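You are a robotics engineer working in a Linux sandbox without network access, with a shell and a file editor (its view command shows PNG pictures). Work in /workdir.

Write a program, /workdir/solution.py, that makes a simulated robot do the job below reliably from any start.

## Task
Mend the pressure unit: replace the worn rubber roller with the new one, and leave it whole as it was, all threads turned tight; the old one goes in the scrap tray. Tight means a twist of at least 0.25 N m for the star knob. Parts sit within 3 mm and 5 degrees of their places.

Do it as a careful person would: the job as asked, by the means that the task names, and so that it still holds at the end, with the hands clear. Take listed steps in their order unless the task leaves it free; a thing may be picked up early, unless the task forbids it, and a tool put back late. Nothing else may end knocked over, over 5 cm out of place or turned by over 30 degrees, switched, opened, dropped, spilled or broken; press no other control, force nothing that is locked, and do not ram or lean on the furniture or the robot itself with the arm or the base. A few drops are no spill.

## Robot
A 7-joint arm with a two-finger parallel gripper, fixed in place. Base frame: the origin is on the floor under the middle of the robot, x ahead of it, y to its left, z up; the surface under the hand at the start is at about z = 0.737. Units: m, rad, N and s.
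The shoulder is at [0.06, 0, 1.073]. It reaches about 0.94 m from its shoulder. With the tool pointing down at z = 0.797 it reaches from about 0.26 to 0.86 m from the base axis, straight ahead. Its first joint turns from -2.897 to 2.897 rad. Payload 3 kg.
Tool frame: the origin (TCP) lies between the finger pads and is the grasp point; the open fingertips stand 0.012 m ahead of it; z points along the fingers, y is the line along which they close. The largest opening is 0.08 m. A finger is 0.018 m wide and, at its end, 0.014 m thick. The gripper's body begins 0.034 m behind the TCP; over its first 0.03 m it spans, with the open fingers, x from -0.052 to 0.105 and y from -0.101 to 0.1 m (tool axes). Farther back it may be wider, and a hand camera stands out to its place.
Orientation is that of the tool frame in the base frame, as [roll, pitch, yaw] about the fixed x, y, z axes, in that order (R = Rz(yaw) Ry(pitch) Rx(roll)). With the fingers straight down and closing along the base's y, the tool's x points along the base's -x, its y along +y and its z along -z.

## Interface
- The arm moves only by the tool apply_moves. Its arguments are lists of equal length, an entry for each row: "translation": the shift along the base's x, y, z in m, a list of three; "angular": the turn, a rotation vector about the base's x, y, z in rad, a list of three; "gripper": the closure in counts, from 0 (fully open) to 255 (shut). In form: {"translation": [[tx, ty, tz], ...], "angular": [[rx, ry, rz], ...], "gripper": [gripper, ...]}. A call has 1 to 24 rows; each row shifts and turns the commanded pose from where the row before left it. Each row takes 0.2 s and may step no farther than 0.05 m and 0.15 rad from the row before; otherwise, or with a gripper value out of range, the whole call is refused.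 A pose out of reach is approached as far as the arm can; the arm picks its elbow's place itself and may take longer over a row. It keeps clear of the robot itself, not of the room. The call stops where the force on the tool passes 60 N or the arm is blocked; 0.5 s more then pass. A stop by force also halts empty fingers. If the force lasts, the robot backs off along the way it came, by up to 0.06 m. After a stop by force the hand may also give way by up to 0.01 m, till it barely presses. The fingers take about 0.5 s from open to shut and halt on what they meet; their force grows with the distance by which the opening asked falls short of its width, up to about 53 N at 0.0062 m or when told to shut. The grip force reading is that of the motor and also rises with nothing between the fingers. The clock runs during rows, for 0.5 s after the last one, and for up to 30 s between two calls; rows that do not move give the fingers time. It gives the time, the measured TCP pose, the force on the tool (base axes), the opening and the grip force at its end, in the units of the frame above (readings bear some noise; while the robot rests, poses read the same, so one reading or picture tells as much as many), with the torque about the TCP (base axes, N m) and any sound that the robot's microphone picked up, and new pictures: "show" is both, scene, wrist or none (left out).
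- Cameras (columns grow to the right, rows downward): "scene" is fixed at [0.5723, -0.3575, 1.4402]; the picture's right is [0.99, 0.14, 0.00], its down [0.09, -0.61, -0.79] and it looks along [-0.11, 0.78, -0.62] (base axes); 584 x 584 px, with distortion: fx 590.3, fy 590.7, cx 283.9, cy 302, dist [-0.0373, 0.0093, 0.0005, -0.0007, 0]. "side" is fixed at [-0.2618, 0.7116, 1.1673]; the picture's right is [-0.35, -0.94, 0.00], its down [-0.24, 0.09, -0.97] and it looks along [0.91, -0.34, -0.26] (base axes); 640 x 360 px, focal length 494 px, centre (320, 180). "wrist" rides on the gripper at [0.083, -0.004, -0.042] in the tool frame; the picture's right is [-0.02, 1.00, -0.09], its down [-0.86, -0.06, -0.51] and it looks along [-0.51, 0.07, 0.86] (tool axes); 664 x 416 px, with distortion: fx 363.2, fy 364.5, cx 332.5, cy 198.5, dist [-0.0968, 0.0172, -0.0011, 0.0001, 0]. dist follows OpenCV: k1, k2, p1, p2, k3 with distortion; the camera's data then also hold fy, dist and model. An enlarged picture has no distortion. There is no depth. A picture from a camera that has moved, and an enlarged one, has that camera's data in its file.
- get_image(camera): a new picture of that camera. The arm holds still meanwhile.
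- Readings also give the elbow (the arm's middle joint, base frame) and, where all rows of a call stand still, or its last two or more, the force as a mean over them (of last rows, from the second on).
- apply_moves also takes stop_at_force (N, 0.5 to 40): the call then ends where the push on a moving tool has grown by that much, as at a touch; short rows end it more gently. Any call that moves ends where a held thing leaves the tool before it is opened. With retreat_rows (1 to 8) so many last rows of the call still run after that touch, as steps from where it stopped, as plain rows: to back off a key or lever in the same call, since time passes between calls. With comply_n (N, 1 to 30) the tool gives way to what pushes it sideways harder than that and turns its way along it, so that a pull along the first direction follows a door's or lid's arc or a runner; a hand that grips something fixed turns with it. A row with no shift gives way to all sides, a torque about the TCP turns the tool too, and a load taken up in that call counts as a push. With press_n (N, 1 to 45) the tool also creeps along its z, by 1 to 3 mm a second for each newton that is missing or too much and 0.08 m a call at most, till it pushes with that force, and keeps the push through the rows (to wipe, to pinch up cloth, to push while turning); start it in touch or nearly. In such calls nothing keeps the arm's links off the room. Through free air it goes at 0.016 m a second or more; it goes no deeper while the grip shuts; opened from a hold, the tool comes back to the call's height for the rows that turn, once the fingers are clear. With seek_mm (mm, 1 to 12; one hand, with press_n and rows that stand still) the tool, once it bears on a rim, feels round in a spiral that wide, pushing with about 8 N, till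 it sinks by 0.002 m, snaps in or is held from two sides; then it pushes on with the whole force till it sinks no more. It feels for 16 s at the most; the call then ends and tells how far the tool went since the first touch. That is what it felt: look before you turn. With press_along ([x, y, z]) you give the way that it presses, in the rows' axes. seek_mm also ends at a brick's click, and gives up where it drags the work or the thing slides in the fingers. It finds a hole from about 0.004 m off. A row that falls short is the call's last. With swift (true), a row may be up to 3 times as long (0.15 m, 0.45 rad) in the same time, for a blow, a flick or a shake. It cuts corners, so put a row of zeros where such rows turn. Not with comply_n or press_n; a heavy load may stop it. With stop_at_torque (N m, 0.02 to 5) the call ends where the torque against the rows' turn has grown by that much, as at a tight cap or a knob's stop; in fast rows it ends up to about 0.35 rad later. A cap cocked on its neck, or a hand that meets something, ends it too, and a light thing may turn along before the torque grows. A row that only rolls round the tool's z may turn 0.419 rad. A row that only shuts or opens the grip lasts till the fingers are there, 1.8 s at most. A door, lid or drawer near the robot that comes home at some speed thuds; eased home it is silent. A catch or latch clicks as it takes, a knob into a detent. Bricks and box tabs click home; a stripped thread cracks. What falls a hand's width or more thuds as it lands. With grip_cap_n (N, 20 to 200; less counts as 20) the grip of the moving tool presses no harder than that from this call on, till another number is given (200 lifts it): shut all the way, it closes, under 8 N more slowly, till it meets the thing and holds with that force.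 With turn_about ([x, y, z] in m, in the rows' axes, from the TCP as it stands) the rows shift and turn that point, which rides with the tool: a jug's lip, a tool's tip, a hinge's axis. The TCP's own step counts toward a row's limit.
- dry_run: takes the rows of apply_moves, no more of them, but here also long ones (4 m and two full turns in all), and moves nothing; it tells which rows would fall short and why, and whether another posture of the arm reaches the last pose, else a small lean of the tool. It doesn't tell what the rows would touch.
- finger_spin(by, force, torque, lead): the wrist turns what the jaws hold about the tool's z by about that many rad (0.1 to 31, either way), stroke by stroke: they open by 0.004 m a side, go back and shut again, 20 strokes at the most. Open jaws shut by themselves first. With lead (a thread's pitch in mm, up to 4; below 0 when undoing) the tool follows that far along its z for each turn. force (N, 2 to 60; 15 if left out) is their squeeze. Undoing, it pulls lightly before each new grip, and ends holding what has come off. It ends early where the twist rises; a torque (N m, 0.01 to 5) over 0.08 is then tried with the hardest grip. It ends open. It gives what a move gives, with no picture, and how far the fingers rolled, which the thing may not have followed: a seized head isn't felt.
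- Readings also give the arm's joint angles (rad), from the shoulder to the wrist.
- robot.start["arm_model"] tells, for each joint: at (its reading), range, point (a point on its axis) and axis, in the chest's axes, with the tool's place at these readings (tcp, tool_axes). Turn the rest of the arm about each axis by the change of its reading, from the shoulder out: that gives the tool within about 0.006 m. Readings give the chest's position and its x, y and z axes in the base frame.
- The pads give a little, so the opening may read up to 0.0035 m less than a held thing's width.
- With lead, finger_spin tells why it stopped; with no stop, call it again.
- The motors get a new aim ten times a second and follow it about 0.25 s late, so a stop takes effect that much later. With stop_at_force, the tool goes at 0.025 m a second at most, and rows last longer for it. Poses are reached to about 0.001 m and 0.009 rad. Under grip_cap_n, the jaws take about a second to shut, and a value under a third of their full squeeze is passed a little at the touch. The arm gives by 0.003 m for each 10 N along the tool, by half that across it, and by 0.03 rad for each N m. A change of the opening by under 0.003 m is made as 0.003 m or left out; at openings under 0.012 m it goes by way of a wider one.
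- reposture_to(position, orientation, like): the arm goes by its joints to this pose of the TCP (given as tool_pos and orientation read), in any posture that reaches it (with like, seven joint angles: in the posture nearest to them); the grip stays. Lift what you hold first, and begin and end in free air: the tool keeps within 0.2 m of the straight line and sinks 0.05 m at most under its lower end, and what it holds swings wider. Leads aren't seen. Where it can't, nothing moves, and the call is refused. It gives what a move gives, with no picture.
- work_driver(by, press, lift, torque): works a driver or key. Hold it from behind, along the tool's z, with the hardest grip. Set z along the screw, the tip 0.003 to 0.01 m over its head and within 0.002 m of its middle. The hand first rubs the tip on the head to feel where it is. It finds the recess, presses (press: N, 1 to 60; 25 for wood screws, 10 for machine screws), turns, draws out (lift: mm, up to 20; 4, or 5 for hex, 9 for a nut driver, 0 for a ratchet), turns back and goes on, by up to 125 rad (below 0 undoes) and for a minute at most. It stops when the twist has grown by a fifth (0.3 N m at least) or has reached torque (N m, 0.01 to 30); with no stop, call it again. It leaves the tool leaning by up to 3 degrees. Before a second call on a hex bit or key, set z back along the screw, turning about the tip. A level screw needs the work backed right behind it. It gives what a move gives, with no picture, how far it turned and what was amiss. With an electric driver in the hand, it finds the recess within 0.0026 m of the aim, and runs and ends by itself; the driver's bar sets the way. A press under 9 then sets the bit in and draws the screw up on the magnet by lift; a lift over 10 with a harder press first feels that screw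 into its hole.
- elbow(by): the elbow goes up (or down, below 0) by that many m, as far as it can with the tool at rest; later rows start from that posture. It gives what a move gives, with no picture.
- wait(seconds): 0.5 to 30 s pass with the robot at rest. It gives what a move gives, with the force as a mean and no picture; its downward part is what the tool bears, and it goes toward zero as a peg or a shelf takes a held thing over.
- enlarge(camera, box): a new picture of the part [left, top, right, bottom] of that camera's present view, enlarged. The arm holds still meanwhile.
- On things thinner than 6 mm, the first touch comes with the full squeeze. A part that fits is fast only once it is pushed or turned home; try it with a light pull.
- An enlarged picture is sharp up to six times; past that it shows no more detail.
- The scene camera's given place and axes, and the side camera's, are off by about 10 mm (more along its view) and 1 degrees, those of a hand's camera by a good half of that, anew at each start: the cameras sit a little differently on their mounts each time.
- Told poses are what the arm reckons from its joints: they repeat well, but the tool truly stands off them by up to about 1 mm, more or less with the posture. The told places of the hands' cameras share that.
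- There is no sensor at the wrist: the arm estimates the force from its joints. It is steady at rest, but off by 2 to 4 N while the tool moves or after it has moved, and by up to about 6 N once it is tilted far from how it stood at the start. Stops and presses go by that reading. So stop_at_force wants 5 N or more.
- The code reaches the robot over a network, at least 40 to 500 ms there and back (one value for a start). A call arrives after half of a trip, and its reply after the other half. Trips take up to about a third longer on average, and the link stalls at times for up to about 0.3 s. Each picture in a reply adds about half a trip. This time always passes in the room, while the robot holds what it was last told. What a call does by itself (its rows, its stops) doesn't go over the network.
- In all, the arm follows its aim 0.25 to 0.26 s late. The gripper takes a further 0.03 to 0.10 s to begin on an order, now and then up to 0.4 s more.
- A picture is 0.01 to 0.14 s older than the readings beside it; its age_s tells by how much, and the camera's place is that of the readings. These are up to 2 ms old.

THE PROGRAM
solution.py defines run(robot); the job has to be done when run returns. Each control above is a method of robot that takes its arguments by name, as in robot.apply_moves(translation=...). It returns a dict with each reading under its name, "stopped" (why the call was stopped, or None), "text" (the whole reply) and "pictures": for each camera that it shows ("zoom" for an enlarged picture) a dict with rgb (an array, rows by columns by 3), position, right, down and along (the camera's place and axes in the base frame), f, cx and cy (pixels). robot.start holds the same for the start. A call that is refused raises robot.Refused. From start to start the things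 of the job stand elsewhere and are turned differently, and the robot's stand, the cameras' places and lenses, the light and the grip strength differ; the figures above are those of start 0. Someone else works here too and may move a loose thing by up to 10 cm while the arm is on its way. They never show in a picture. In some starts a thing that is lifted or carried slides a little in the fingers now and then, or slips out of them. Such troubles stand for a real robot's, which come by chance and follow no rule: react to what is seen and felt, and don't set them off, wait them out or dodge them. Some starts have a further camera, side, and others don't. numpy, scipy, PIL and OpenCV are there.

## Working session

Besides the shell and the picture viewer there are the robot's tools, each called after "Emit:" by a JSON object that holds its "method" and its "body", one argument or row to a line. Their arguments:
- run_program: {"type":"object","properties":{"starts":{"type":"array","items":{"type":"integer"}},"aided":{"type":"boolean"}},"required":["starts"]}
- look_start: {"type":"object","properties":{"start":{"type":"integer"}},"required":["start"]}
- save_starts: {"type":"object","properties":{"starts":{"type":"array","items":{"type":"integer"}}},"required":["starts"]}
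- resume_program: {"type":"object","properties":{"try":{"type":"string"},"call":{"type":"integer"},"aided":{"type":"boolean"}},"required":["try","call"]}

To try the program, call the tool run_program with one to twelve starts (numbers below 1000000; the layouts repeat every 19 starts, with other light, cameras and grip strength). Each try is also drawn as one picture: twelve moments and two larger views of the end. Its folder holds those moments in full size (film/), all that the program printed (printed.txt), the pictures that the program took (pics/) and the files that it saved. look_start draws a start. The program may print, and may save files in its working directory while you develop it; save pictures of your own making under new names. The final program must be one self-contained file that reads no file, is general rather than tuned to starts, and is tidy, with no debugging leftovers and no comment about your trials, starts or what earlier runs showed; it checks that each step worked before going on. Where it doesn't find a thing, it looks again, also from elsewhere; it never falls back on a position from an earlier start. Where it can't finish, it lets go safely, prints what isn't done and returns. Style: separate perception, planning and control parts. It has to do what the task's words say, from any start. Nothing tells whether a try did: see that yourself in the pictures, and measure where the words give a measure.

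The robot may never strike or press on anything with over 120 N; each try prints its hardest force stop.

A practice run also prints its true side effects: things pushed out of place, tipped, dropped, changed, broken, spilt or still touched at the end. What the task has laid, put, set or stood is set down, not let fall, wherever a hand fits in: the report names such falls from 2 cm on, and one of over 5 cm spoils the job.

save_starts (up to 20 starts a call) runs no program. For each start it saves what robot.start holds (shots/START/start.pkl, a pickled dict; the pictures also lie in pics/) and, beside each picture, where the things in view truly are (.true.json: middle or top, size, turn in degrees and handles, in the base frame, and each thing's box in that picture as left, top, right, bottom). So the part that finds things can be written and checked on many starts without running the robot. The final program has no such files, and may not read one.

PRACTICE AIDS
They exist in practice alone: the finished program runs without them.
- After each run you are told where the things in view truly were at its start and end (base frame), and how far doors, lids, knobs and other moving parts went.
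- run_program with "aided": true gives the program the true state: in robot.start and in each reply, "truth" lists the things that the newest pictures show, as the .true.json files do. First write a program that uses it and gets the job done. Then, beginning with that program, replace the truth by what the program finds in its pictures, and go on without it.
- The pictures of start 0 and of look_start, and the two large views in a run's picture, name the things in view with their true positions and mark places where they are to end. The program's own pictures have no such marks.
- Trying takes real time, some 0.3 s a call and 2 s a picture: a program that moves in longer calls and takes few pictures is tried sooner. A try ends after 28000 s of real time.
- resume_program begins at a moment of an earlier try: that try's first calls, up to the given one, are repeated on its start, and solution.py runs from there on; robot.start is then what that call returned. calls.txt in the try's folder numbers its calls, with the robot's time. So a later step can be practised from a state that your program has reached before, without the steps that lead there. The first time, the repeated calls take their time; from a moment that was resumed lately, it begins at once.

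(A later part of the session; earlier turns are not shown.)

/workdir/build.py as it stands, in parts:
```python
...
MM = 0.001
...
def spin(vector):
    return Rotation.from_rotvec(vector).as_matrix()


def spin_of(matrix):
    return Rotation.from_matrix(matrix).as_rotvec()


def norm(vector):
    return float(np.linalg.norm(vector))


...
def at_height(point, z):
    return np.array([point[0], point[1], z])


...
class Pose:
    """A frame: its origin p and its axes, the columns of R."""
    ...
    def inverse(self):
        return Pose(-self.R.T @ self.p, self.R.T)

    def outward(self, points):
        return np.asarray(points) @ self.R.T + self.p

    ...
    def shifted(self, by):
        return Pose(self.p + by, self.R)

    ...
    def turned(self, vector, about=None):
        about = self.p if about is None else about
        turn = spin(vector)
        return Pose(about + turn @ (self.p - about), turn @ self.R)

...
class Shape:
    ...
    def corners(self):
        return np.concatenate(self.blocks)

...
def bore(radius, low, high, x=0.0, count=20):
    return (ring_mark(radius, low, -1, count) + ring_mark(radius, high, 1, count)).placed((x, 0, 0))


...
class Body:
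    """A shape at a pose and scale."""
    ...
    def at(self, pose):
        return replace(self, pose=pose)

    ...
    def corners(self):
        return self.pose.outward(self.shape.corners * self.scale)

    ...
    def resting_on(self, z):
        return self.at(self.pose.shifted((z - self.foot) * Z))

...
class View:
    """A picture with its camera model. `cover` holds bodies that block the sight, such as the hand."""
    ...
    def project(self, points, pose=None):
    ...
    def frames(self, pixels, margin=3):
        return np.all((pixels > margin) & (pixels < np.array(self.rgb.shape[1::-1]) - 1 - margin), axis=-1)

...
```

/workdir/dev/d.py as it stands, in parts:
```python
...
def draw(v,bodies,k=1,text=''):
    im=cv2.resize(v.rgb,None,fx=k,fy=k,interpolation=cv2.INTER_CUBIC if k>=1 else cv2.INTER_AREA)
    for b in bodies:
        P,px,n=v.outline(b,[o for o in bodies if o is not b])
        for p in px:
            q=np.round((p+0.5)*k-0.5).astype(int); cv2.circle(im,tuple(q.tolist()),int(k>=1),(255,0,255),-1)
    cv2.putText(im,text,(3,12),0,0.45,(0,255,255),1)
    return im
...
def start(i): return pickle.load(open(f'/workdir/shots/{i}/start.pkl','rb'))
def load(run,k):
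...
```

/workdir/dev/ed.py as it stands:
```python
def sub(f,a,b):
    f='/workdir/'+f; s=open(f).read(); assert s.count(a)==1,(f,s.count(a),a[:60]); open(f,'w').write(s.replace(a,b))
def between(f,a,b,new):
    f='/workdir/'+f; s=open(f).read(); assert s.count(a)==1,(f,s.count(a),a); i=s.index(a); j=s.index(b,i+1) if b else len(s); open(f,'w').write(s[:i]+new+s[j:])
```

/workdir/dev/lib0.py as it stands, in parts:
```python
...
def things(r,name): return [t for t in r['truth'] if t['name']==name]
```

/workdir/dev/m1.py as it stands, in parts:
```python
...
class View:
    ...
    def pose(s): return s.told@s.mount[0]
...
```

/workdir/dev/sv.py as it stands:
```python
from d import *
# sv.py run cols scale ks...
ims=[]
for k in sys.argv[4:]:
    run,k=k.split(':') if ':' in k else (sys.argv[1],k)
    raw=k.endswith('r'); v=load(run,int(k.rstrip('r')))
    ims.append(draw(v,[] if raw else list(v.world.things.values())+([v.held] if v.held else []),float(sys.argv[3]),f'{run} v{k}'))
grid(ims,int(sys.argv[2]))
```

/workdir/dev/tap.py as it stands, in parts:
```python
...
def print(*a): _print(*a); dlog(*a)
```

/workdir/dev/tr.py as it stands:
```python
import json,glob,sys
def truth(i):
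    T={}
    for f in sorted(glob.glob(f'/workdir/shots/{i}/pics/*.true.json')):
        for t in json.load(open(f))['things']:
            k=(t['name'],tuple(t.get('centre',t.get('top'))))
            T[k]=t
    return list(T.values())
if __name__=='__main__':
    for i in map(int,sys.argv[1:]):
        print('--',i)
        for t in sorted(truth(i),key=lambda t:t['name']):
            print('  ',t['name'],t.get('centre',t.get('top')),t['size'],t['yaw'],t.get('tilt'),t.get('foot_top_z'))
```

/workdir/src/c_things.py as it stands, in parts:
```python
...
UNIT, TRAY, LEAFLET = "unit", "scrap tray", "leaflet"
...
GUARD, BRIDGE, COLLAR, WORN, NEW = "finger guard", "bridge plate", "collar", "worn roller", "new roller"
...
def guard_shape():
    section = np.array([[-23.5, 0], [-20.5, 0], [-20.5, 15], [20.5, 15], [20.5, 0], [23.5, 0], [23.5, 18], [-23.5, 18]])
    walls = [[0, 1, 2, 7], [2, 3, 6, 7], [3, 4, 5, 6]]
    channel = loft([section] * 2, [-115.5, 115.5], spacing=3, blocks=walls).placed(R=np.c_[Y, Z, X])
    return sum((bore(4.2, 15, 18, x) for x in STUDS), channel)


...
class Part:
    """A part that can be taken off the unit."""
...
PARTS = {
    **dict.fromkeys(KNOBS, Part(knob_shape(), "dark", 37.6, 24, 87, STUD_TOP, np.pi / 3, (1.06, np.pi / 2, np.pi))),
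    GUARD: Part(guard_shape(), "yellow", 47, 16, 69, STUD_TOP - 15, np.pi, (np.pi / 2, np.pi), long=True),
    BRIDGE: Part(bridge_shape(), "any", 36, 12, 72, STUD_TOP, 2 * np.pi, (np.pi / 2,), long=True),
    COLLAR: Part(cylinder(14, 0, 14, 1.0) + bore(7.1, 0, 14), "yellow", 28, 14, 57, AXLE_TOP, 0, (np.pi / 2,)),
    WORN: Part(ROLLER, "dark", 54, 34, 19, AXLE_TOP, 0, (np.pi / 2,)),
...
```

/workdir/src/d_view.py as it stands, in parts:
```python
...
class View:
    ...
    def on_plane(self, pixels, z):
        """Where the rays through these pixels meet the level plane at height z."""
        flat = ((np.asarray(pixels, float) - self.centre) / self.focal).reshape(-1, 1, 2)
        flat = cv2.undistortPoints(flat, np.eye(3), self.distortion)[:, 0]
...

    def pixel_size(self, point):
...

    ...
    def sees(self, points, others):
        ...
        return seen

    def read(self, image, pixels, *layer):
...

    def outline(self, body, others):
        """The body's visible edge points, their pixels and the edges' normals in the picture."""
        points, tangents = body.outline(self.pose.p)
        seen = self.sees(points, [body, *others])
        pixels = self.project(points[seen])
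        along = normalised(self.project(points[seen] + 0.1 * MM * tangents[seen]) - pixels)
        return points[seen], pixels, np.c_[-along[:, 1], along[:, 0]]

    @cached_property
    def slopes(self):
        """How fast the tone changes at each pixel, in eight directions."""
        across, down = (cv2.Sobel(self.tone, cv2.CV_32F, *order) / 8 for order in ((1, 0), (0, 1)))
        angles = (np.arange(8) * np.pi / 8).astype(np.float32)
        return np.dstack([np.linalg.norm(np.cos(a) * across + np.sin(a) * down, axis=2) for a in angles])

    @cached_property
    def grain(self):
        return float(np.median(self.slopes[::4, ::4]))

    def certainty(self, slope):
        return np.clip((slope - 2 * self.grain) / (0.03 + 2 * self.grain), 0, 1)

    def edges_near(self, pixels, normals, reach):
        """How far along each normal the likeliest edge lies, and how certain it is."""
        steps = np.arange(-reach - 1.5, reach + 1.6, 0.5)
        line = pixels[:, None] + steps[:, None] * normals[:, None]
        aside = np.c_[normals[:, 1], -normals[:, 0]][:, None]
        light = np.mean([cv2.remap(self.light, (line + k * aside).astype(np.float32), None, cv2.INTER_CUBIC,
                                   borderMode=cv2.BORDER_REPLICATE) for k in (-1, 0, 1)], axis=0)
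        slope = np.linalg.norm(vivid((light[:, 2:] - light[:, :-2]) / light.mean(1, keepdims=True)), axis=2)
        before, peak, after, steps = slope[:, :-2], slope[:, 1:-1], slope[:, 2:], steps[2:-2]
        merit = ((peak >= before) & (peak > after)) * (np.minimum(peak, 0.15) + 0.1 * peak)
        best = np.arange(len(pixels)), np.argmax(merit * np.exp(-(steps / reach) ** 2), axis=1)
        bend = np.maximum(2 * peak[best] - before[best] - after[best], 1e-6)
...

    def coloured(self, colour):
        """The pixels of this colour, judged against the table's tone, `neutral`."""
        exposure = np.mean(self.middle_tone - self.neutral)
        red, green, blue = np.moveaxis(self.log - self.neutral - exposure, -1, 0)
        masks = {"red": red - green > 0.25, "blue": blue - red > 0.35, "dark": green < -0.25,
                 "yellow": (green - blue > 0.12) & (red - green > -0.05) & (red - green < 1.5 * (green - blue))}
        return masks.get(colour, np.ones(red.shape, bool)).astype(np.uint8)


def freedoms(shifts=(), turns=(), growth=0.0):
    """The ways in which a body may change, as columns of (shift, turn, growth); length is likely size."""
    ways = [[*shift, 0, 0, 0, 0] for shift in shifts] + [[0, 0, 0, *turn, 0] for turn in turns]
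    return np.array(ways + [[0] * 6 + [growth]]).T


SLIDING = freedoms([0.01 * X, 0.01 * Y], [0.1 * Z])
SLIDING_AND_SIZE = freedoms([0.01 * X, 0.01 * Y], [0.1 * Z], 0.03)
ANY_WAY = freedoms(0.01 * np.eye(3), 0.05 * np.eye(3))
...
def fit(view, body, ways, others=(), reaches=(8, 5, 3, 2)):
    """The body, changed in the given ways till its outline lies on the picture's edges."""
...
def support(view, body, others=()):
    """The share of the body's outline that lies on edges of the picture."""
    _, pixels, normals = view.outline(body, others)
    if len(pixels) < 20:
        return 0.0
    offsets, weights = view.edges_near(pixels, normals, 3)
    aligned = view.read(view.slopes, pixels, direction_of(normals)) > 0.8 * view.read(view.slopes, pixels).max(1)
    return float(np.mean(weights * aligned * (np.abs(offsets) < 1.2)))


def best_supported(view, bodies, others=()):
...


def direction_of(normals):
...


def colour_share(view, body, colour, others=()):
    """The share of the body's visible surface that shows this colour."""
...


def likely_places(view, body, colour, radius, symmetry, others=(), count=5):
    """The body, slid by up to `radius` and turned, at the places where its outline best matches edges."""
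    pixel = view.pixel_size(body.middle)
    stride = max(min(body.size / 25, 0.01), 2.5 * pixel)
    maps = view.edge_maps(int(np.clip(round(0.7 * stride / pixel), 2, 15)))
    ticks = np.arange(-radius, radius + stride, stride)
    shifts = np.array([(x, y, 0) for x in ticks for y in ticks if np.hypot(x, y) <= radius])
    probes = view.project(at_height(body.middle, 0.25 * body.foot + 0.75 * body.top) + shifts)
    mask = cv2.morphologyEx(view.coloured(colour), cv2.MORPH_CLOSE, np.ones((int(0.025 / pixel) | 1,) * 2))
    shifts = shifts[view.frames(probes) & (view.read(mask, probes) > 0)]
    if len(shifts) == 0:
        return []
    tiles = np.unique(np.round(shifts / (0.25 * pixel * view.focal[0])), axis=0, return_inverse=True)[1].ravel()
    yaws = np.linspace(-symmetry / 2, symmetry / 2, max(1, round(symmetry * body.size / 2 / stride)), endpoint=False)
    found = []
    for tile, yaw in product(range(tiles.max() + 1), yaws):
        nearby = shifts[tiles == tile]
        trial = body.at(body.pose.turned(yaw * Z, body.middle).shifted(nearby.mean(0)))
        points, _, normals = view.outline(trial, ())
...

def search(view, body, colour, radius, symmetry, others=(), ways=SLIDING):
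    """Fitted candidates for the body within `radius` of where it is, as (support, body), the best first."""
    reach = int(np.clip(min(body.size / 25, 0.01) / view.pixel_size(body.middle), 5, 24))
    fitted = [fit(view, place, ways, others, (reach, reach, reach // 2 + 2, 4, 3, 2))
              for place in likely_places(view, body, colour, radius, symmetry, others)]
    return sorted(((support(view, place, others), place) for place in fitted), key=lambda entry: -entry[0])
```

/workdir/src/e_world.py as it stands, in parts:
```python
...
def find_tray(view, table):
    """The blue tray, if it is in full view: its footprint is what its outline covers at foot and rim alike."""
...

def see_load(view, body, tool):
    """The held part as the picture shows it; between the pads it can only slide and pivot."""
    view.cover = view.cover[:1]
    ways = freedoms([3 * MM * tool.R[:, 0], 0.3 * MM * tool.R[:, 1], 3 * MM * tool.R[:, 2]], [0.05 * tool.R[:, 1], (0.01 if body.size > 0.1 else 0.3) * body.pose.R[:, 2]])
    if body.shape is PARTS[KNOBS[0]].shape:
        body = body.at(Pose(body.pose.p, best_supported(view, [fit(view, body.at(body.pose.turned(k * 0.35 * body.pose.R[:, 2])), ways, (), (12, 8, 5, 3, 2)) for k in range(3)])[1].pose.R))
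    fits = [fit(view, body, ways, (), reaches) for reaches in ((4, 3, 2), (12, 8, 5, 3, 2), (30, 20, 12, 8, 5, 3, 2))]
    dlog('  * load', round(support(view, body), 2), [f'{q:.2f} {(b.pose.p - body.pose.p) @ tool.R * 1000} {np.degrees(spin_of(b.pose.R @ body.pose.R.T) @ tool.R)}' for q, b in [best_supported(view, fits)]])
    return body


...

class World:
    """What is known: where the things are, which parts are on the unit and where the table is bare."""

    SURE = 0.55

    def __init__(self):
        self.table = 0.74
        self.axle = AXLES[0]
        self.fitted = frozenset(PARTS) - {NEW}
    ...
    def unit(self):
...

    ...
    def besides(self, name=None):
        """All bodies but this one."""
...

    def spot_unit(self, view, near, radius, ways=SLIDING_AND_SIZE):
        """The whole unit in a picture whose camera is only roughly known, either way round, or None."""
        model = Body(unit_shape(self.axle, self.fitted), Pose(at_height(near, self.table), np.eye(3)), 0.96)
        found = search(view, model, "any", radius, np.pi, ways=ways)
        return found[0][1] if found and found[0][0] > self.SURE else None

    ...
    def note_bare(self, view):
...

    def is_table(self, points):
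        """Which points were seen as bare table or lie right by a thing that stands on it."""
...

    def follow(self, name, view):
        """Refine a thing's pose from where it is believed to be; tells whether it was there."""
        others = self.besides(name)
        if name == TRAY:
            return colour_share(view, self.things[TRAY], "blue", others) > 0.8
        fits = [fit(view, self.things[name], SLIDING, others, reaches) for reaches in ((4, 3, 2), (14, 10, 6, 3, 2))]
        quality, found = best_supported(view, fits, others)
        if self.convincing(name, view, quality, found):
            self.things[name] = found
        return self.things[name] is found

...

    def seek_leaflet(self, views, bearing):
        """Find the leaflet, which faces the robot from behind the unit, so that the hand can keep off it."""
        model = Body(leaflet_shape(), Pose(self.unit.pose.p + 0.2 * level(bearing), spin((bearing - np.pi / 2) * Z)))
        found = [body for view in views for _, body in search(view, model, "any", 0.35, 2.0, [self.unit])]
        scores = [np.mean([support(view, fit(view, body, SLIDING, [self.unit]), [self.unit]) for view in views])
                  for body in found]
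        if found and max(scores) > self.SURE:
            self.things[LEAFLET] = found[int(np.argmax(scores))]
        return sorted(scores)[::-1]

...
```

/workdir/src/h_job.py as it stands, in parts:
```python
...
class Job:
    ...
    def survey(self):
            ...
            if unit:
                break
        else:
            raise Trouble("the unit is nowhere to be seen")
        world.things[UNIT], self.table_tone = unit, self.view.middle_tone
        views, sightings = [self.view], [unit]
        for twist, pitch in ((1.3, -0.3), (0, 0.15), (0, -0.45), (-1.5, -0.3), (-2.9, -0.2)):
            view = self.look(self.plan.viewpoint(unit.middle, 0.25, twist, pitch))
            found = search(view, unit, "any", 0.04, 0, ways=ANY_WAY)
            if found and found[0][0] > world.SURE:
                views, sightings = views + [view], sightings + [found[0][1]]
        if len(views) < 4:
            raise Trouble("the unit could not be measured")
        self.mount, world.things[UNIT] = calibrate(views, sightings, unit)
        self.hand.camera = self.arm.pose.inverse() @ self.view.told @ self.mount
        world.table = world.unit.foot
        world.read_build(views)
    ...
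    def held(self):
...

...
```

View /workdir/view/a.png

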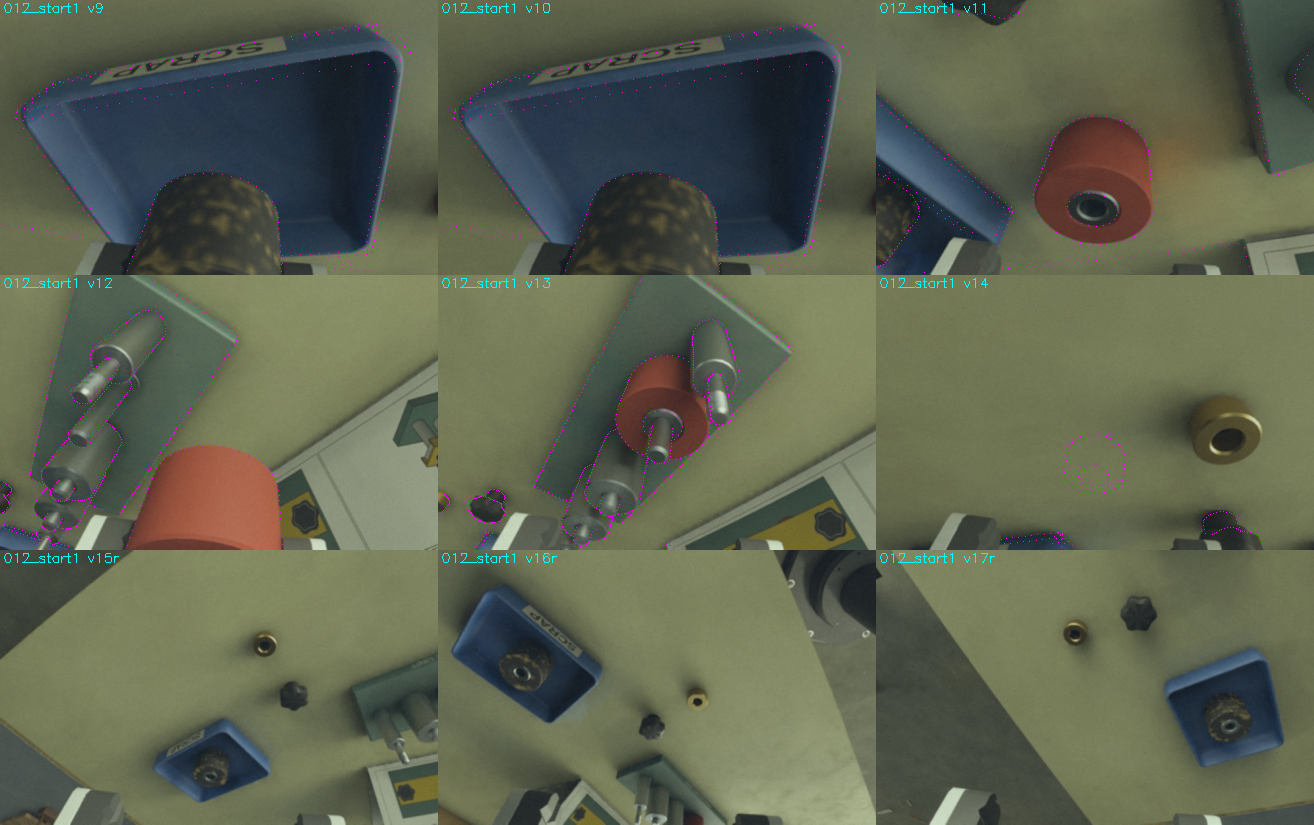

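```bash
cd /workdir && grep -h -B2 "\* load" runs/011_start1/log.txt runs/012_start1/log.txt | grep -v "^  #\|^--" | cut -c1-200; cat dev/t4.py; cd dev && python sv.py 011_start1 3 0.66 10 12 14 16 18 13 15 17 8
```

```text
  v10
  * load 0.23 [(0.24, array([-0.6,  0. ,  0.1]), array([-0. , -0.2, -0. ])), (0.47, array([-0.4, -0. , -0.9]), array([-0.,  0., -0.])), (0.47, array([-0.4, -0. , -0.9]), array([ 0. ,  0.1, -0. ]))]
  v12
  * load 0.09 [(0.1, array([-0.2, -0. ,  0.2]), array([0. , 0.1, 0. ])), (0.32, array([-1.1, -0. , -1.8]), array([-0.,  0., -0.])), (0.32, array([-1.1, -0. , -1.8]), array([-0.,  0., -0.]))]
  v14
  * load 0.01 [(0.83, array([-0. , -0.1,  1.2]), array([-0. , -0.5, -0.2])), (0.88, array([-0. , -0.1,  1.2]), array([-0. , -0.4, -0.1])), (0.88, array([-0. , -0.1,  1.2]), array([-0. , -0.4, -0.2]))]
  v16
  * load 0.45 [(0.8, array([-0.2, -0. ,  0.6]), array([-0. , -0.1,  0.1])), (0.8, array([-0.2, -0. ,  0.6]), array([-0. , -0.1,  0.1])), (0.8, array([-0.2, -0. ,  0.6]), array([-0. , -0.2,  0.1]))]
  v18
  * load 0.48 [(0.95, array([ 0.4, -0.1,  0.1]), array([ 0., -0., -0.])), (0.95, array([ 0.4, -0. ,  0.1]), array([-0., -0., -0.])), (0.95, array([ 0.4, -0. ,  0.1]), array([ 0., -0., -0.]))]
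  v10
  * load 0.81 ['0.95 [-0.1  0.   0.6] [-0.  -0.1 -0.6]']
  v12
  * convincing unit True q0.71 c1.00 [104.8 606.3 738.1] y2.22 t0.0 s0.950
  * load 0.64 ['0.98 [-0.4 -0.1  0.8] [ 0.  -0.4 -0.7]']
from d import *
W=freedoms([0.01*X,0.01*Y,0.002*Z],[0.1*Z])
for run,ks in (('011_start1',(8,11,13,15,17,19)),('012_start1',(12,13))):
    for k in ks:
        v=load(run,k); w=v.world; o=w.besides(UNIT)+([v.held] if v.held else [])
        b=fit(v,w.unit,W,o,(8,5,3,2,2)); print(k,b.pose.p*1000,round(support(v,b,o),2),end=' | ')
print()
for k,n,p in((11,NEW,None),(14,COLLAR,[.2962,.4602,.738])):
    v=load('012_start1',k); w=v.world; b=w.body(n); o=w.besides(n)
    if p: b=b.at(Pose(np.array(p),np.eye(3)))
    b=fit(v,b,W,o,(8,5,3,2,2)); print(k,b.pose.p*1000,round(support(v,b,o),2),end=' | ')
print()
for run in('011_start1','010_start1','010_start2','010_start5','010_start7','010_start9','010_start10'):
    last=load(run,7); V=[load(run,k) for k in range(6)]; u=last.world.unit
    S=[]
    for v in V:
        v.pose=v.told@Pose(*last.st['mount']); b=u.at(v.told@v.pose.inverse()@u.pose); v.pose=v.told; S.append(b)
    m,b=calibrate(V,S,u); print(run,m.p*1000,b.pose.p*1000,round(b.scale,4),np.array([(fit(v,b,W,(),(3,2,2)).pose.p-b.pose.p)[2]*1000 for v in V]),np.array([norm((fit(v,b,W,(),(3,2,2)).pose.p-b.pose.p)[:2])*1000 for v in V]))
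```

View /workdir/view/a.png

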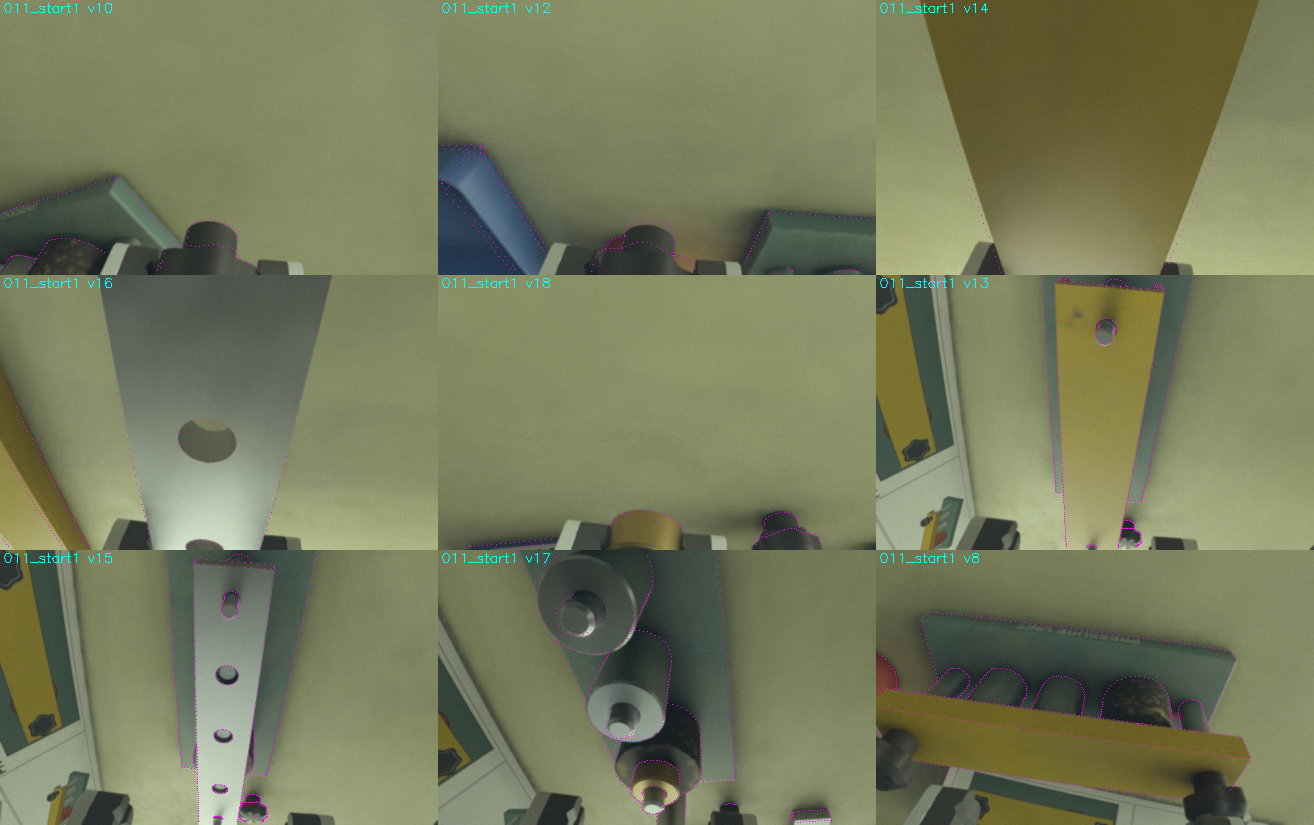

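```bash
cd /workdir/dev && cat > t5.py <<'E'
from d import *
for i in range(20):
    s=start(i); v=View(s['pictures']['wrist']); tool=Pose(np.array(s['tool_pos']),Rotation.from_euler('xyz',s['orientation']).as_matrix())
    c=tool.inverse()@v.pose
    xs=np.arange(-0.03,0.12,0.001); P=tool.outward(np.c_[xs,0*xs,0*xs-0.002]); ok=v.frames(v.project(P))
    print(i,c.p*1000,c.R[:,2],v.rgb.shape,round(v.focal[0]),round(xs[ok].min()*1000),round(xs[ok].max()*1000))
E
python t5.py; grep -A22 "== set_aside finger" ../runs/011_start1/log.txt | cut -c1-170 | grep "#"; grep -A22 "== set_aside bridge" ../runs/011_start1/log.txt | cut -c1-170 | grep "#"
```

```text
0 [ 82.2   -3.37 -41.6 ] [-0.51  0.07  0.86] (416, 664, 3) 363 7 80
1 [ 92.51   0.17 -43.39] [-0.6  -0.03  0.8 ] (416, 664, 3) 409 13 86
2 [ 87.6    3.52 -42.3 ] [-0.59  0.06  0.8 ] (416, 664, 3) 335 -19 83
3 [ 89.1    0.92 -45.5 ] [-0.56  0.    0.83] (416, 664, 3) 400 6 83
4 [ 86.5   -5.52 -41.89] [-0.57  0.02  0.82] (416, 664, 3) 355 -1 83
5 [ 87.03  -1.88 -41.37] [-0.62  0.04  0.79] (416, 664, 3) 367 -11 81
6 [ 82.1    5.83 -42.  ] [-0.62  0.03  0.78] (416, 664, 3) 382 -12 75
7 [ 89.6   -4.22 -40.7 ] [-0.61  0.07  0.79] (416, 664, 3) 325 -22 86
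8 [ 86.5   -5.82 -45.79] [-0.58  0.03  0.82] (416, 664, 3) 384 -7 80
9 [ 85.2    2.59 -46.5 ] [-0.61  0.    0.79] (416, 664, 3) 392 -23 76
10 [ 90.59  -5.86 -45.3 ] [-0.51  0.01  0.86] (416, 664, 3) 337 4 91
11 [ 87.1    3.65 -40.7 ] [-0.51  0.03  0.86] (416, 664, 3) 365 17 86
12 [ 84.7    2.06 -42.7 ] [-0.6  -0.03  0.8 ] (416, 664, 3) 318 -28 82
13 [ 88.7    0.63 -39.5 ] [-0.6  -0.01  0.8 ] (416, 664, 3) 398 12 83
14 [ 88.1    2.08 -41.2 ] [-0.49  0.06  0.87] (416, 664, 3) 357 21 88
15 [ 89.08   0.96 -42.22] [-0.59 -0.05  0.81] (416, 664, 3) 373 0 84
16 [ 87.49  -1.78 -43.03] [-0.62  0.06  0.78] (416, 664, 3) 359 -21 81
17 [ 91.5   -2.82 -44.8 ] [-0.55 -0.06  0.84] (416, 664, 3) 376 11 88
18 [ 89.59  -0.01 -44.92] [-0.59  0.05  0.81] (416, 664, 3) 325 -17 87
19 [ 91.2    2.13 -44.1 ] [-0.59  0.06  0.8 ] (416, 664, 3) 364 -8 85
  #189 t359 n15 d[-143.1   73.4  100.1] a[-0.5 -1.  90.6] g103  -> p[146.4 606.3 899.5] y2.7 F[ 0.  -0.3  0.2] T0.05 w48.0 q-1.54  
  #190 t359 n1 d[0. 0. 0.] a[0. 0. 0.] g103 {'show': 'wrist'} -> p[146.5 606.2 899.6] y2.5 F[-0.4 -0.4  0.4] T0.06 w48.0 q-1.54  
  #191 t361 n4 d[-40.4  -1.5 -60.1] a[ 0.  0. -0.] g74  -> p[106.1 604.9 839.1] y2.5 F[-1.1  0.7  2. ] T0.05 w57.1 q-1.41  
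  #192 t363 n4 d[  0.    0.  -19.9] a[0. 0. 0.] g74 {'stop_at_force': 10} -> p[106.3 604.7 819.1] y2.5 F[-2.4 -0.3  1.9] T0.09 w57.1 q-1.39  
  #193 t364 n1 d[0. 0. 0.] a[0. 0. 0.] g74  -> p[106.4 604.6 819.1] y2.5 F[-2.3 -0.4  2. ] T0.09 w57.1 q-1.39  
  #194 t364 n1 d[-0.1  0.4 -0.1] a[-0.1  0.1 -0. ] g74  -> p[106.4 604.6 819.1] y2.5 F[-2.2 -0.5  1.8] T0.09 w57.1 q-1.39  
  #195 t365 n1 d[-0.1  0.4 -0.1] a[-0.1  0.1 -0. ] g74  -> p[105.9 605.4 819. ] y2.5 F[-2.5 -0.6  1.8] T-0.02 w57.1 q-1.40  
  #196 t367 n2 d[0. 0. 0.] a[0. 0. 0.] g255  -> p[106.  605.4 819.1] y2.5 F[-2.5 -0.8  1.6] T0.02 w44.9 q-1.40  
  #197 t369 n5 d[ 0.   0.  21.2] a[0. 0. 0.] g255 {'stop_at_force': 10} -> p[105.5 605.1 839.5] y2.5 F[-0.7 -0.2 -1.1] T0.02 w44.9 q-1.41  
  #198 t374 n19 d[-359.6  -15.3  -46.7] a[ 0.1  0.  -0.1] g255  -> p[-254.3  589.9  792.7] y2.5 F[0.6 0.2 0.8] T0.12 w44.9 q-0.81  
  #199 t374 n1 d[0. 0. 0.] a[0. 0. 0.] g255 {'show': 'wrist'} -> p[-254.3  589.9  793.2] y2.5 F[0.7 0.2 0.8] T0.09 w44.9 q-0.81  
  #200 t378 n10 d[  0.    0.  -45.6] a[0. 0. 0.] g255 {'stop_at_force': 7} -> p[-254.6  590.3  753.1] y2.5 F[-1.7  0.2  2.8] T0.06 w44.9 q-0.79 stopped in row 10: the for
  #201 t379 n2 d[0. 0. 0.] a[0. 0. 0.] g74  -> p[-254.5  590.4  753.1] y2.5 F[-1.7  0.7  2. ] T0.08 w56.9 q-0.79  
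  #202 t380 n2 d[ 0.  0. 40.] a[0. 0. 0.] g74  -> p[-253.9  589.5  792.9] y2.5 F[-1.7  0.   1.7] T-0.01 w56.9 q-0.81  
  #203 t384 n17 d[400.8  16.6 107.9] a[ 0.1 -0.2 -0.1] g74  -> p[146.6 606.7 900.4] y2.1 F[-2.3 -1.   0.1] T-0.01 w56.9 q-1.52  
  #204 t385 n1 d[0. 0. 0.] a[0. 0. 0.] g74 {'show': 'wrist'} -> p[146.2 606.8 900.6] y2.1 F[-2.4 -1.1  0.1] T-0.01 w56.9 q-1.52  
  #203 t384 n17 d[400.8  16.6 107.9] a[ 0.1 -0.2 -0.1] g74  -> p[146.6 606.7 900.4] y2.1 F[-2.3 -1.   0.1] T-0.01 w56.9 q-1.52  
  #204 t385 n1 d[0. 0. 0.] a[0. 0. 0.] g74 {'show': 'wrist'} -> p[146.2 606.8 900.6] y2.1 F[-2.4 -1.1  0.1] T-0.01 w56.9 q-1.52  
  #205 t387 n4 d[-40.1  -1.4 -65.1] a[ 0.   0.  -0.1] g108  -> p[106.  605.3 835.6] y2.1 F[ 0.  -0.8  1.1] T0.03 w45.8 q-1.39  
  #206 t388 n3 d[  0.    0.  -14.9] a[0. 0. 0.] g108 {'stop_at_force': 10} -> p[106.3 605.5 821.1] y2.1 F[-0.9  0.1  2.8] T0.07 w45.8 q-1.38  
  #207 t389 n1 d[0. 0. 0.] a[0. 0. 0.] g108  -> p[106.2 605.4 821.3] y2.1 F[-0.9  0.   2.9] T0.06 w45.8 q-1.38  
  #208 t390 n1 d[-0.   0.  -0.2] a[-0.1  0.1  0.2] g108  -> p[106.2 605.4 821.2] y2.1 F[-0.9  0.2  2.8] T0.06 w45.8 q-1.38  
  #209 t391 n1 d[-0.   0.  -0.1] a[-0.1  0.1  0.2] g108  -> p[106.1 605.3 820.8] y2.6 F[-0.7  0.4  2.4] T0.1 w45.8 q-1.39  
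  #210 t392 n1 d[0.  0.1 0.1] a[ 0.1 -0.2 -0.2] g108  -> p[106.2 605.3 820.7] y2.6 F[-0.6  0.3  2.2] T0.1 w45.8 q-1.39  
  #211 t393 n1 d[-0.   0.1  0.2] a[ 0.1 -0.2 -0.2] g108  -> p[106.3 605.3 820.9] y2.1 F[-1.   0.5  1.9] T0.04 w45.8 q-1.38  
  #212 t394 n1 d[-0.1  0.1  0.1] a[-0.1  0.1  0.2] g108  -> p[106.1 605.2 820.7] y2.1 F[-1.   0.5  1.9] T0.04 w45.8 q-1.38  
  #213 t394 n1 d[0.  0.2 0.2] a[-0.1  0.1  0.2] g108  -> p[106.5 605.7 821.4] y2.7 F[-0.9  0.6  2.1] T-0.03 w45.8 q-1.39  
  #214 t396 n2 d[0. 0. 0.] a[0. 0. 0.] g255  -> p[106.5 605.7 821.3] y2.6 F[-0.8  0.6  2. ] T-0.06 w34.3 q-1.39  
  #215 t398 n7 d[ 0.   0.  32.7] a[0. 0. 0.] g255 {'stop_at_force': 10} -> p[105.7 605.3 853.9] y2.6 F[-1.2  0.1 -0.7] T-0.05 w34.3 q-1.43  
  #216 t402 n15 d[-294.9 -132.3  -61.2] a[ 0.3  0.  -0.4] g255  -> p[-189.   474.   793.1] y2.3 F[-0.7  1.3 -0.2] T0.01 w34.3 q-0.75  
  #217 t403 n1 d[0. 0. 0.] a[0. 0. 0.] g255 {'show': 'wrist'} -> p[-188.8  474.   793.2] y2.3 F[-0.6  1.4 -0.3] T0.01 w34.3 q-0.75  
  #218 t406 n10 d[  0.    0.  -45.8] a[0. 0. 0.] g255 {'stop_at_force': 7} -> p[-189.1  474.   752.3] y2.3 F[-1.8  0.5 -0.4] T-0.02 w34.3 q-0.69 stopped in row 10: the fo
  #219 t407 n2 d[0. 0. 0.] a[0. 0. 0.] g108  -> p[-189.1  474.   752.4] y2.3 F[-1.6  0.3  1.7] T-0.06 w46.3 q-0.69  
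  #220 t408 n2 d[ 0.  0. 40.] a[0. 0. 0.] g108  -> p[-188.9  473.5  792.1] y2.3 F[-1.5  0.7  0.1] T-0.09 w46.3 q-0.74  
```

```bash
cd /workdir/dev && cat > e1.py <<'E'
from ed import *
# ---- view
between('src/d_view.py','    def coloured(self, colour):','def freedoms','''    @cached_property
    def busy(self):
        """The pixels that are not part of a smooth surface; small specks don't count."""
        fine, coarse = (cv2.GaussianBlur(self.tone, (0, 0), sigma) for sigma in (1.0, 3.0))
        detail = cv2.GaussianBlur(np.linalg.norm(fine - coarse, axis=2), (0, 0), 1.5)
        rough = detail > 0.003 + 2 * np.percentile(detail, 30)
        _, patches, stats, _ = cv2.connectedComponentsWithStats(rough.astype(np.uint8))
        return (rough & (stats[:, 2:4].max(1) >= 16)[patches]).astype(np.uint8)

    def coloured(self, colour):
        """The pixels of this colour, judged against the table's tone, `neutral`."""
        exposure = np.mean(self.middle_tone - self.neutral)
        red, green, blue = np.moveaxis(self.log - self.neutral - exposure, -1, 0)
        masks = {"red": red - green > 0.25, "blue": blue - red > 0.35, "dark": green < -0.25}
        return masks.get(colour, np.ones(red.shape, bool)).astype(np.uint8)


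''')
sub('src/d_view.py','''SLIDING_AND_SIZE =''','''FLOATING = freedoms([0.01 * X, 0.01 * Y, 1.5 * MM * Z], [0.1 * Z])
SLIDING_AND_SIZE =''')
sub('src/d_view.py','''    offsets, weights = view.edges_near(pixels, normals, 3)
    aligned = view.read(view.slopes, pixels, direction_of(normals)) > 0.8 * view.read(view.slopes, pixels).max(1)
    return float(np.mean(weights * aligned * (np.abs(offsets) < 1.2)))''','''    tolerance = float(np.clip(0.5 * MM / view.pixel_size(body.middle), 1.2, 2.5))
    offsets, weights = view.edges_near(pixels, normals, 3)
    edges = pixels + offsets[:, None] * normals
    aligned = view.read(view.slopes, edges, direction_of(normals)) > 0.8 * view.read(view.slopes, edges).max(1)
    return float(np.mean(weights * aligned * (np.abs(offsets) < tolerance)))


def visible_share(view, body, others=()):
    """How much of the body's outline is in the picture and not behind other things."""
    points = body.outline(view.pose.p)[0]
    return float(view.sees(points, others).mean())''')
sub('src/d_view.py','''def likely_places(view, body, colour, radius, symmetry, others=(), count=5):''','''def likely_places(view, body, radius, symmetry, others, admits, count=5):''')
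sub('src/d_view.py','''    probes = view.project(at_height(body.middle, 0.25 * body.foot + 0.75 * body.top) + shifts)
    mask = cv2.morphologyEx(view.coloured(colour), cv2.MORPH_CLOSE, np.ones((int(0.025 / pixel) | 1,) * 2))
    shifts = shifts[view.frames(probes) & (view.read(mask, probes) > 0)]
''','''    shifts = shifts[view.frames(view.project(body.middle + shifts)) & admits(body.middle + shifts)]
''')
between('src/d_view.py','def search(view',None,'''def search(view, body, radius, symmetry, others=(), ways=SLIDING, admits=lambda middles: True):
    """Fitted candidates for the body within `radius` of where it is, as (support, body), the best first."""
    reach = int(np.clip(min(body.size / 25, 0.01) / view.pixel_size(body.middle), 5, 24))
    fitted = [fit(view, place, ways, others, (reach, reach, reach // 2 + 2, 4, 3, 2))
              for place in likely_places(view, body, radius, symmetry, others, admits)]
    return sorted(((support(view, place, others), place) for place in fitted), key=lambda entry: -entry[0])


''')
# ---- things
sub('src/c_things.py','Part(guard_shape(), "yellow"','Part(guard_shape(), "any"')
sub('src/c_things.py','bore(7.1, 0, 14), "yellow"','bore(7.1, 0, 14), "any"')
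# ---- world
between('src/e_world.py','def see_load','class World','''def see_load(view, body, tool, symmetry):
    """The held part as the picture shows it, or None. Between the pads it can only slide and pivot."""
    ahead, across, down = tool.R.T
    axis = body.pose.R[:, 2]
    lobed = 0 < symmetry < np.pi
    ways = freedoms([3 * MM * ahead, 0.3 * MM * across, 3 * MM * down], [0.05 * across, (0.3 if lobed else 0.01) * axis])
    yaws = np.arange(3) * symmetry / 3 if lobed else [0]
    for slides in ([(0, 0, 0)], product((0, -0.006, 0.006), (0, 0.006), (0, -0.15, 0.15))):
        starts = [body.pose.turned(yaw * axis).turned(pitch * across, tool.p).shifted(x * ahead + z * down)
                  for (x, z, pitch), yaw in product(slides, yaws)]
        quality, seen = best_supported(view, [fit(view, body.at(start), ways, (), (16, 12, 8, 5, 3, 2)) for start in starts])
        if quality > 0.7:
            break
    return seen if quality > 0.5 else None


def bare_table(view, around):
    """The pixels of the smooth, unbroken surface on which most of the points `around` lie."""
    _, regions = cv2.connectedComponents(cv2.erode(1 - view.busy, np.ones((9, 9))))
    pixels = view.project(around)
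    votes = np.bincount(view.read(regions, pixels[view.frames(pixels)]), minlength=2)[1:]
    return np.isin(regions, 1 + np.flatnonzero(votes > max(0.15 * votes.sum(), 5)))


''')
sub('src/e_world.py','search(view, model, "any", radius, np.pi, ways=ways)','search(view, model, radius, np.pi, ways=SLIDING_AND_SIZE)')
sub('src/e_world.py','def spot_unit(self, view, near, radius, ways=SLIDING_AND_SIZE)','def spot_unit(self, view, near, radius)')
sub('src/e_world.py','search(view, model, "any", 0.35, 2.0, [self.unit])','search(view, model, 0.35, 2.0, [self.unit])')
between('src/e_world.py','    def follow(','    def seek_leaflet','''    def near_table(self, points):
        """Which points lie over the stretch of table that has been seen, or just beyond it."""
        grid = self.unit.pose.outward([(x, y, 0) for x in np.arange(-0.8, 0.8, 0.04) for y in np.arange(-0.5, 0.5, 0.04)])
        sides = ConvexHull(grid[self.is_table(grid), :2]).equations
        return (points[:, :2] @ sides[:, :2].T + sides[:, 2]).max(1) < 0.08

    def follow(self, name, view):
        """Refine a thing's pose from where it is believed to be; tells whether it was there."""
        others = self.besides(name)
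        if name == TRAY:
            return colour_share(view, self.things[TRAY], "blue", others) > 0.8
        fits = [fit(view, self.things[name], FLOATING, others, reaches) for reaches in ((4, 3, 2), (14, 10, 6, 3, 2))]
        return self.accept(name, view, *best_supported(view, fits, others))

    def convincing(self, name, view, quality, body):
        colour = PARTS[name].colour if name in PARTS else "any"
        return quality > self.SURE and colour_share(view, body, colour, self.besides(name)) > 0.4

    def accept(self, name, view, quality, body):
        good = self.convincing(name, view, quality, body) and abs(body.foot - self.table) < 5 * MM
        if good:
            self.things[name] = body.resting_on(self.table)
        return good

    def seek(self, name, view, near, radius):
        """Search the picture for a thing within `radius` of a place; tells whether it was found."""
        if name == TRAY:
            tray = find_tray(view, self.table)
            if tray:
                self.things[TRAY] = tray
            return tray is not None
        if name == UNIT:
            shape, colour, rests = self.unit.shape, "any", [(0, np.pi)]
        else:
            part = PARTS[name]
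            shape, colour, rests = part.shape, part.colour, [(0, part.symmetry)] + [(tip, 2 * np.pi) for tip in part.tips]
        others, yaw = self.besides(name), self.things.get(name, self.unit).pose.yaw
        blur = np.ones((int(min(np.ptp(shape.corners[:, 1]), 0.06) / view.pixel_size(near)) | 1,) * 2)
        mask = cv2.dilate(view.busy, blur) & cv2.morphologyEx(view.coloured(colour), cv2.MORPH_CLOSE, blur)

        def admits(middles):
            return (view.read(mask, view.project(middles)) > 0) & self.near_table(middles)

        found = []
        for tip, symmetry in rests:
            model = Body(shape, Pose(near, spin(yaw * Z) @ spin(tip * X)), self.unit.scale).resting_on(self.table)
            found += [(quality - 0.05 * (tip > 0), body)
                      for quality, body in search(view, model, radius, symmetry, others, FLOATING, admits)
                      if visible_share(view, body, others) > (0.4 if body.size > 0.1 else 0.7)]
            if any(quality > 0.8 for quality, _ in found):
                break
        return any(self.accept(name, view, *entry) for entry in sorted(found, key=lambda entry: -entry[0]))

''')
sub('src/h_job.py','search(view, unit, "any", 0.04, 0, ways=ANY_WAY)','search(view, unit, 0.04, 0, ways=ANY_WAY)')
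E
python e1.py; cat > t6.py <<'E'
from d import *
def full(run,k,sv='011_start1'):
    v=load(run,k); w=v.world
    for j in (7,6,0):
        s=load(sv,j); s.pose=s.told@Pose(*v.st['mount']); w.note_bare(s)
    v.neutral=s.middle_tone
    return v
if __name__=='__main__':
  _c=World.convincing
  def c(w,n,v,q,b):
    r=_c(w,n,v,q,b); print('   ',r,round(q,2),b.pose.p*1000,round(b.tilt,2),end=''); return r
  World.convincing=c
  for k in (14,15,16,17,18,19,20,21,22,24,28,30):
    v=full('012_start1',k); w=v.world; t=time.time()
    near=v.on_plane([v.centre],w.table)[0]
    print(k,end=' '); print('=>',w.seek(COLLAR,v,near,0.3 if 14<k<28 else .13),round(time.time()-t,1))
  for run,ks in(('011_start1',(10,12,14,16,18,20)),('012_start1',(10,12))):
    for k in ks:
        v=load(run,k); t=time.time(); b=see_load(v,v.held,v.tool,PARTS[v.holds].symmetry)
        print(v.holds,b and (round(support(v,b),2),(b.pose.p-v.held.pose.p)@v.tool.R*1000,np.degrees(spin_of(b.pose.R@v.held.pose.R.T)@v.tool.R)),round(time.time()-t,1))
E
python t6.py
```

```text
14     True 0.93 [296.27 460.85 737.07] 0.0=> True 0.4
15     True 0.78 [296.62 460.15 738.07] 0.0=> True 7.4
16     True 0.88 [296.09 460.71 738.15] 0.0=> True 0.5
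17     True 0.78 [296.25 460.47 738.12] 0.0=> True 6.2
18     True 0.91 [295.97 460.51 738.09] 0.0=> True 0.4
19     False 0.34 [708.44 343.72 738.1 ] 0.0=> False 4.6
20     True 0.91 [294.76 460.09 738.11] 0.0=> True 0.4
21     True 0.84 [296.15 459.07 738.03] 0.0=> True 0.3
22     False 0.19 [493.95 236.69 738.17] 0.0=> False 11.7
24     True 0.73 [474.9  259.41 751.44] 1.57=> True 5.0
28     True 0.81 [710.52 255.26 751.55] 1.57=> True 8.1
30     True 0.68 [670.89 252.19 751.46] 1.57=> True 9.4
first star knob (0.69, array([-0.47, -0.04, -0.74]), array([-0.08, -1.04, -7.97])) 0.5
second star knob (0.72, array([-1.03, -0.03, -1.72]), array([ -0.11,  -0.43, -39.22])) 0.1
finger guard (1.0, array([-0.01, -0.06,  1.16]), array([-0.  , -0.41, -0.13])) 0.1
bridge plate (0.83, array([-0.17, -0.05,  0.65]), array([-0.  , -0.06,  0.14])) 0.1
collar (1.0, array([ 0.52, -0.06,  0.06]), array([-0.,  0., -0.])) 0.0
worn roller (0.98, array([-0.65, -0.11,  0.44]), array([-0.  , -0.21, -0.01])) 0.1
worn roller (0.98, array([-0.15, -0.03,  0.6 ]), array([-0.  , -0.32, -0.  ])) 0.1
new roller (1.0, array([-0.28, -0.1 ,  0.6 ]), array([ 0. , -0.5, -0. ])) 0.1
```

```bash
cd /workdir/dev && cat > t7.py <<'E'
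from t6 import *
def weak(view,body,others=()):
    _, pixels, normals = view.outline(body, others)
    tolerance = float(np.clip(0.5 * MM / view.pixel_size(body.middle), 1.2, 2.5))
    offsets, weights = view.edges_near(pixels, normals, 3)
    edges = pixels + offsets[:, None] * normals
    aligned = view.read(view.slopes, edges, direction_of(normals)) > 0.8 * view.read(view.slopes, edges).max(1)
    h=weights * aligned * (np.abs(offsets) < tolerance)
    a=np.arange(8)*np.pi/8; W=(normals@np.array([np.cos(a),np.sin(a)]))**4
    return round(h.mean(),2),round((h@W/W.sum(0)).min(),2)
ims=[]
for k in (14,15,17,24,28,30):
    v=full('012_start1',k); w=v.world
    near=v.on_plane([v.centre],w.table)[0]
    w.seek(COLLAR,v,near,0.3 if 14<k<28 else .13); print(k,weak(v,w.things[COLLAR],w.besides(COLLAR))); 
    if k>17: ims.append(draw(v,[w.things[COLLAR]],0.66))
grid(ims,3)
for run,ks in (('011_start1',(8,11,13,15,17,19)),('012_start1',(12,13))):
    for k in ks:
        v=load(run,k); w=v.world; o=w.besides(UNIT)+([v.held] if v.held else [])
        b=fit(v,w.unit,FLOATING,o,(8,5,3,2,2)); print(k,b.pose.p*1000,weak(v,b,o),weak(v,b.at(b.pose.shifted(b.pose.R[:,0]*0.025)),o))
E
python t7.py
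```

```text
14 (np.float32(0.47), np.float64(0.19))
15 (np.float32(0.78), np.float64(0.6))
17 (np.float32(0.78), np.float64(0.64))
24 (np.float32(0.78), np.float64(0.03))
28 (np.float32(0.83), np.float64(0.1))
30 (np.float32(0.73), np.float64(0.01))
8 [106.37 606.15 737.75] (np.float32(0.73), np.float64(0.66)) (np.float32(0.43), np.float64(0.06))
11 [106.76 605.32 737.86] (np.float32(0.75), np.float64(0.6)) (np.float32(0.43), np.float64(0.08))
13 [106.19 605.27 737.95] (np.float32(0.88), np.float64(0.76)) (np.float32(0.79), np.float64(0.03))
15 [106.14 605.43 738.2 ] (np.float32(0.91), np.float64(0.83)) (np.float32(0.62), np.float64(0.03))
17 [105.41 605.14 737.46] (np.float32(0.82), np.float64(0.78)) (np.float32(0.29), np.float64(0.14))
19 [105.87 605.93 737.59] (np.float32(0.8), np.float64(0.69)) (np.float32(0.35), np.float64(0.11))
12 [105.02 606.25 737.77] (np.float32(0.71), np.float64(0.66)) (np.float32(0.31), np.float64(0.04))
13 [106.03 605.85 737.56] (np.float32(0.78), np.float64(0.72)) (np.float32(0.29), np.float64(0.1))
```

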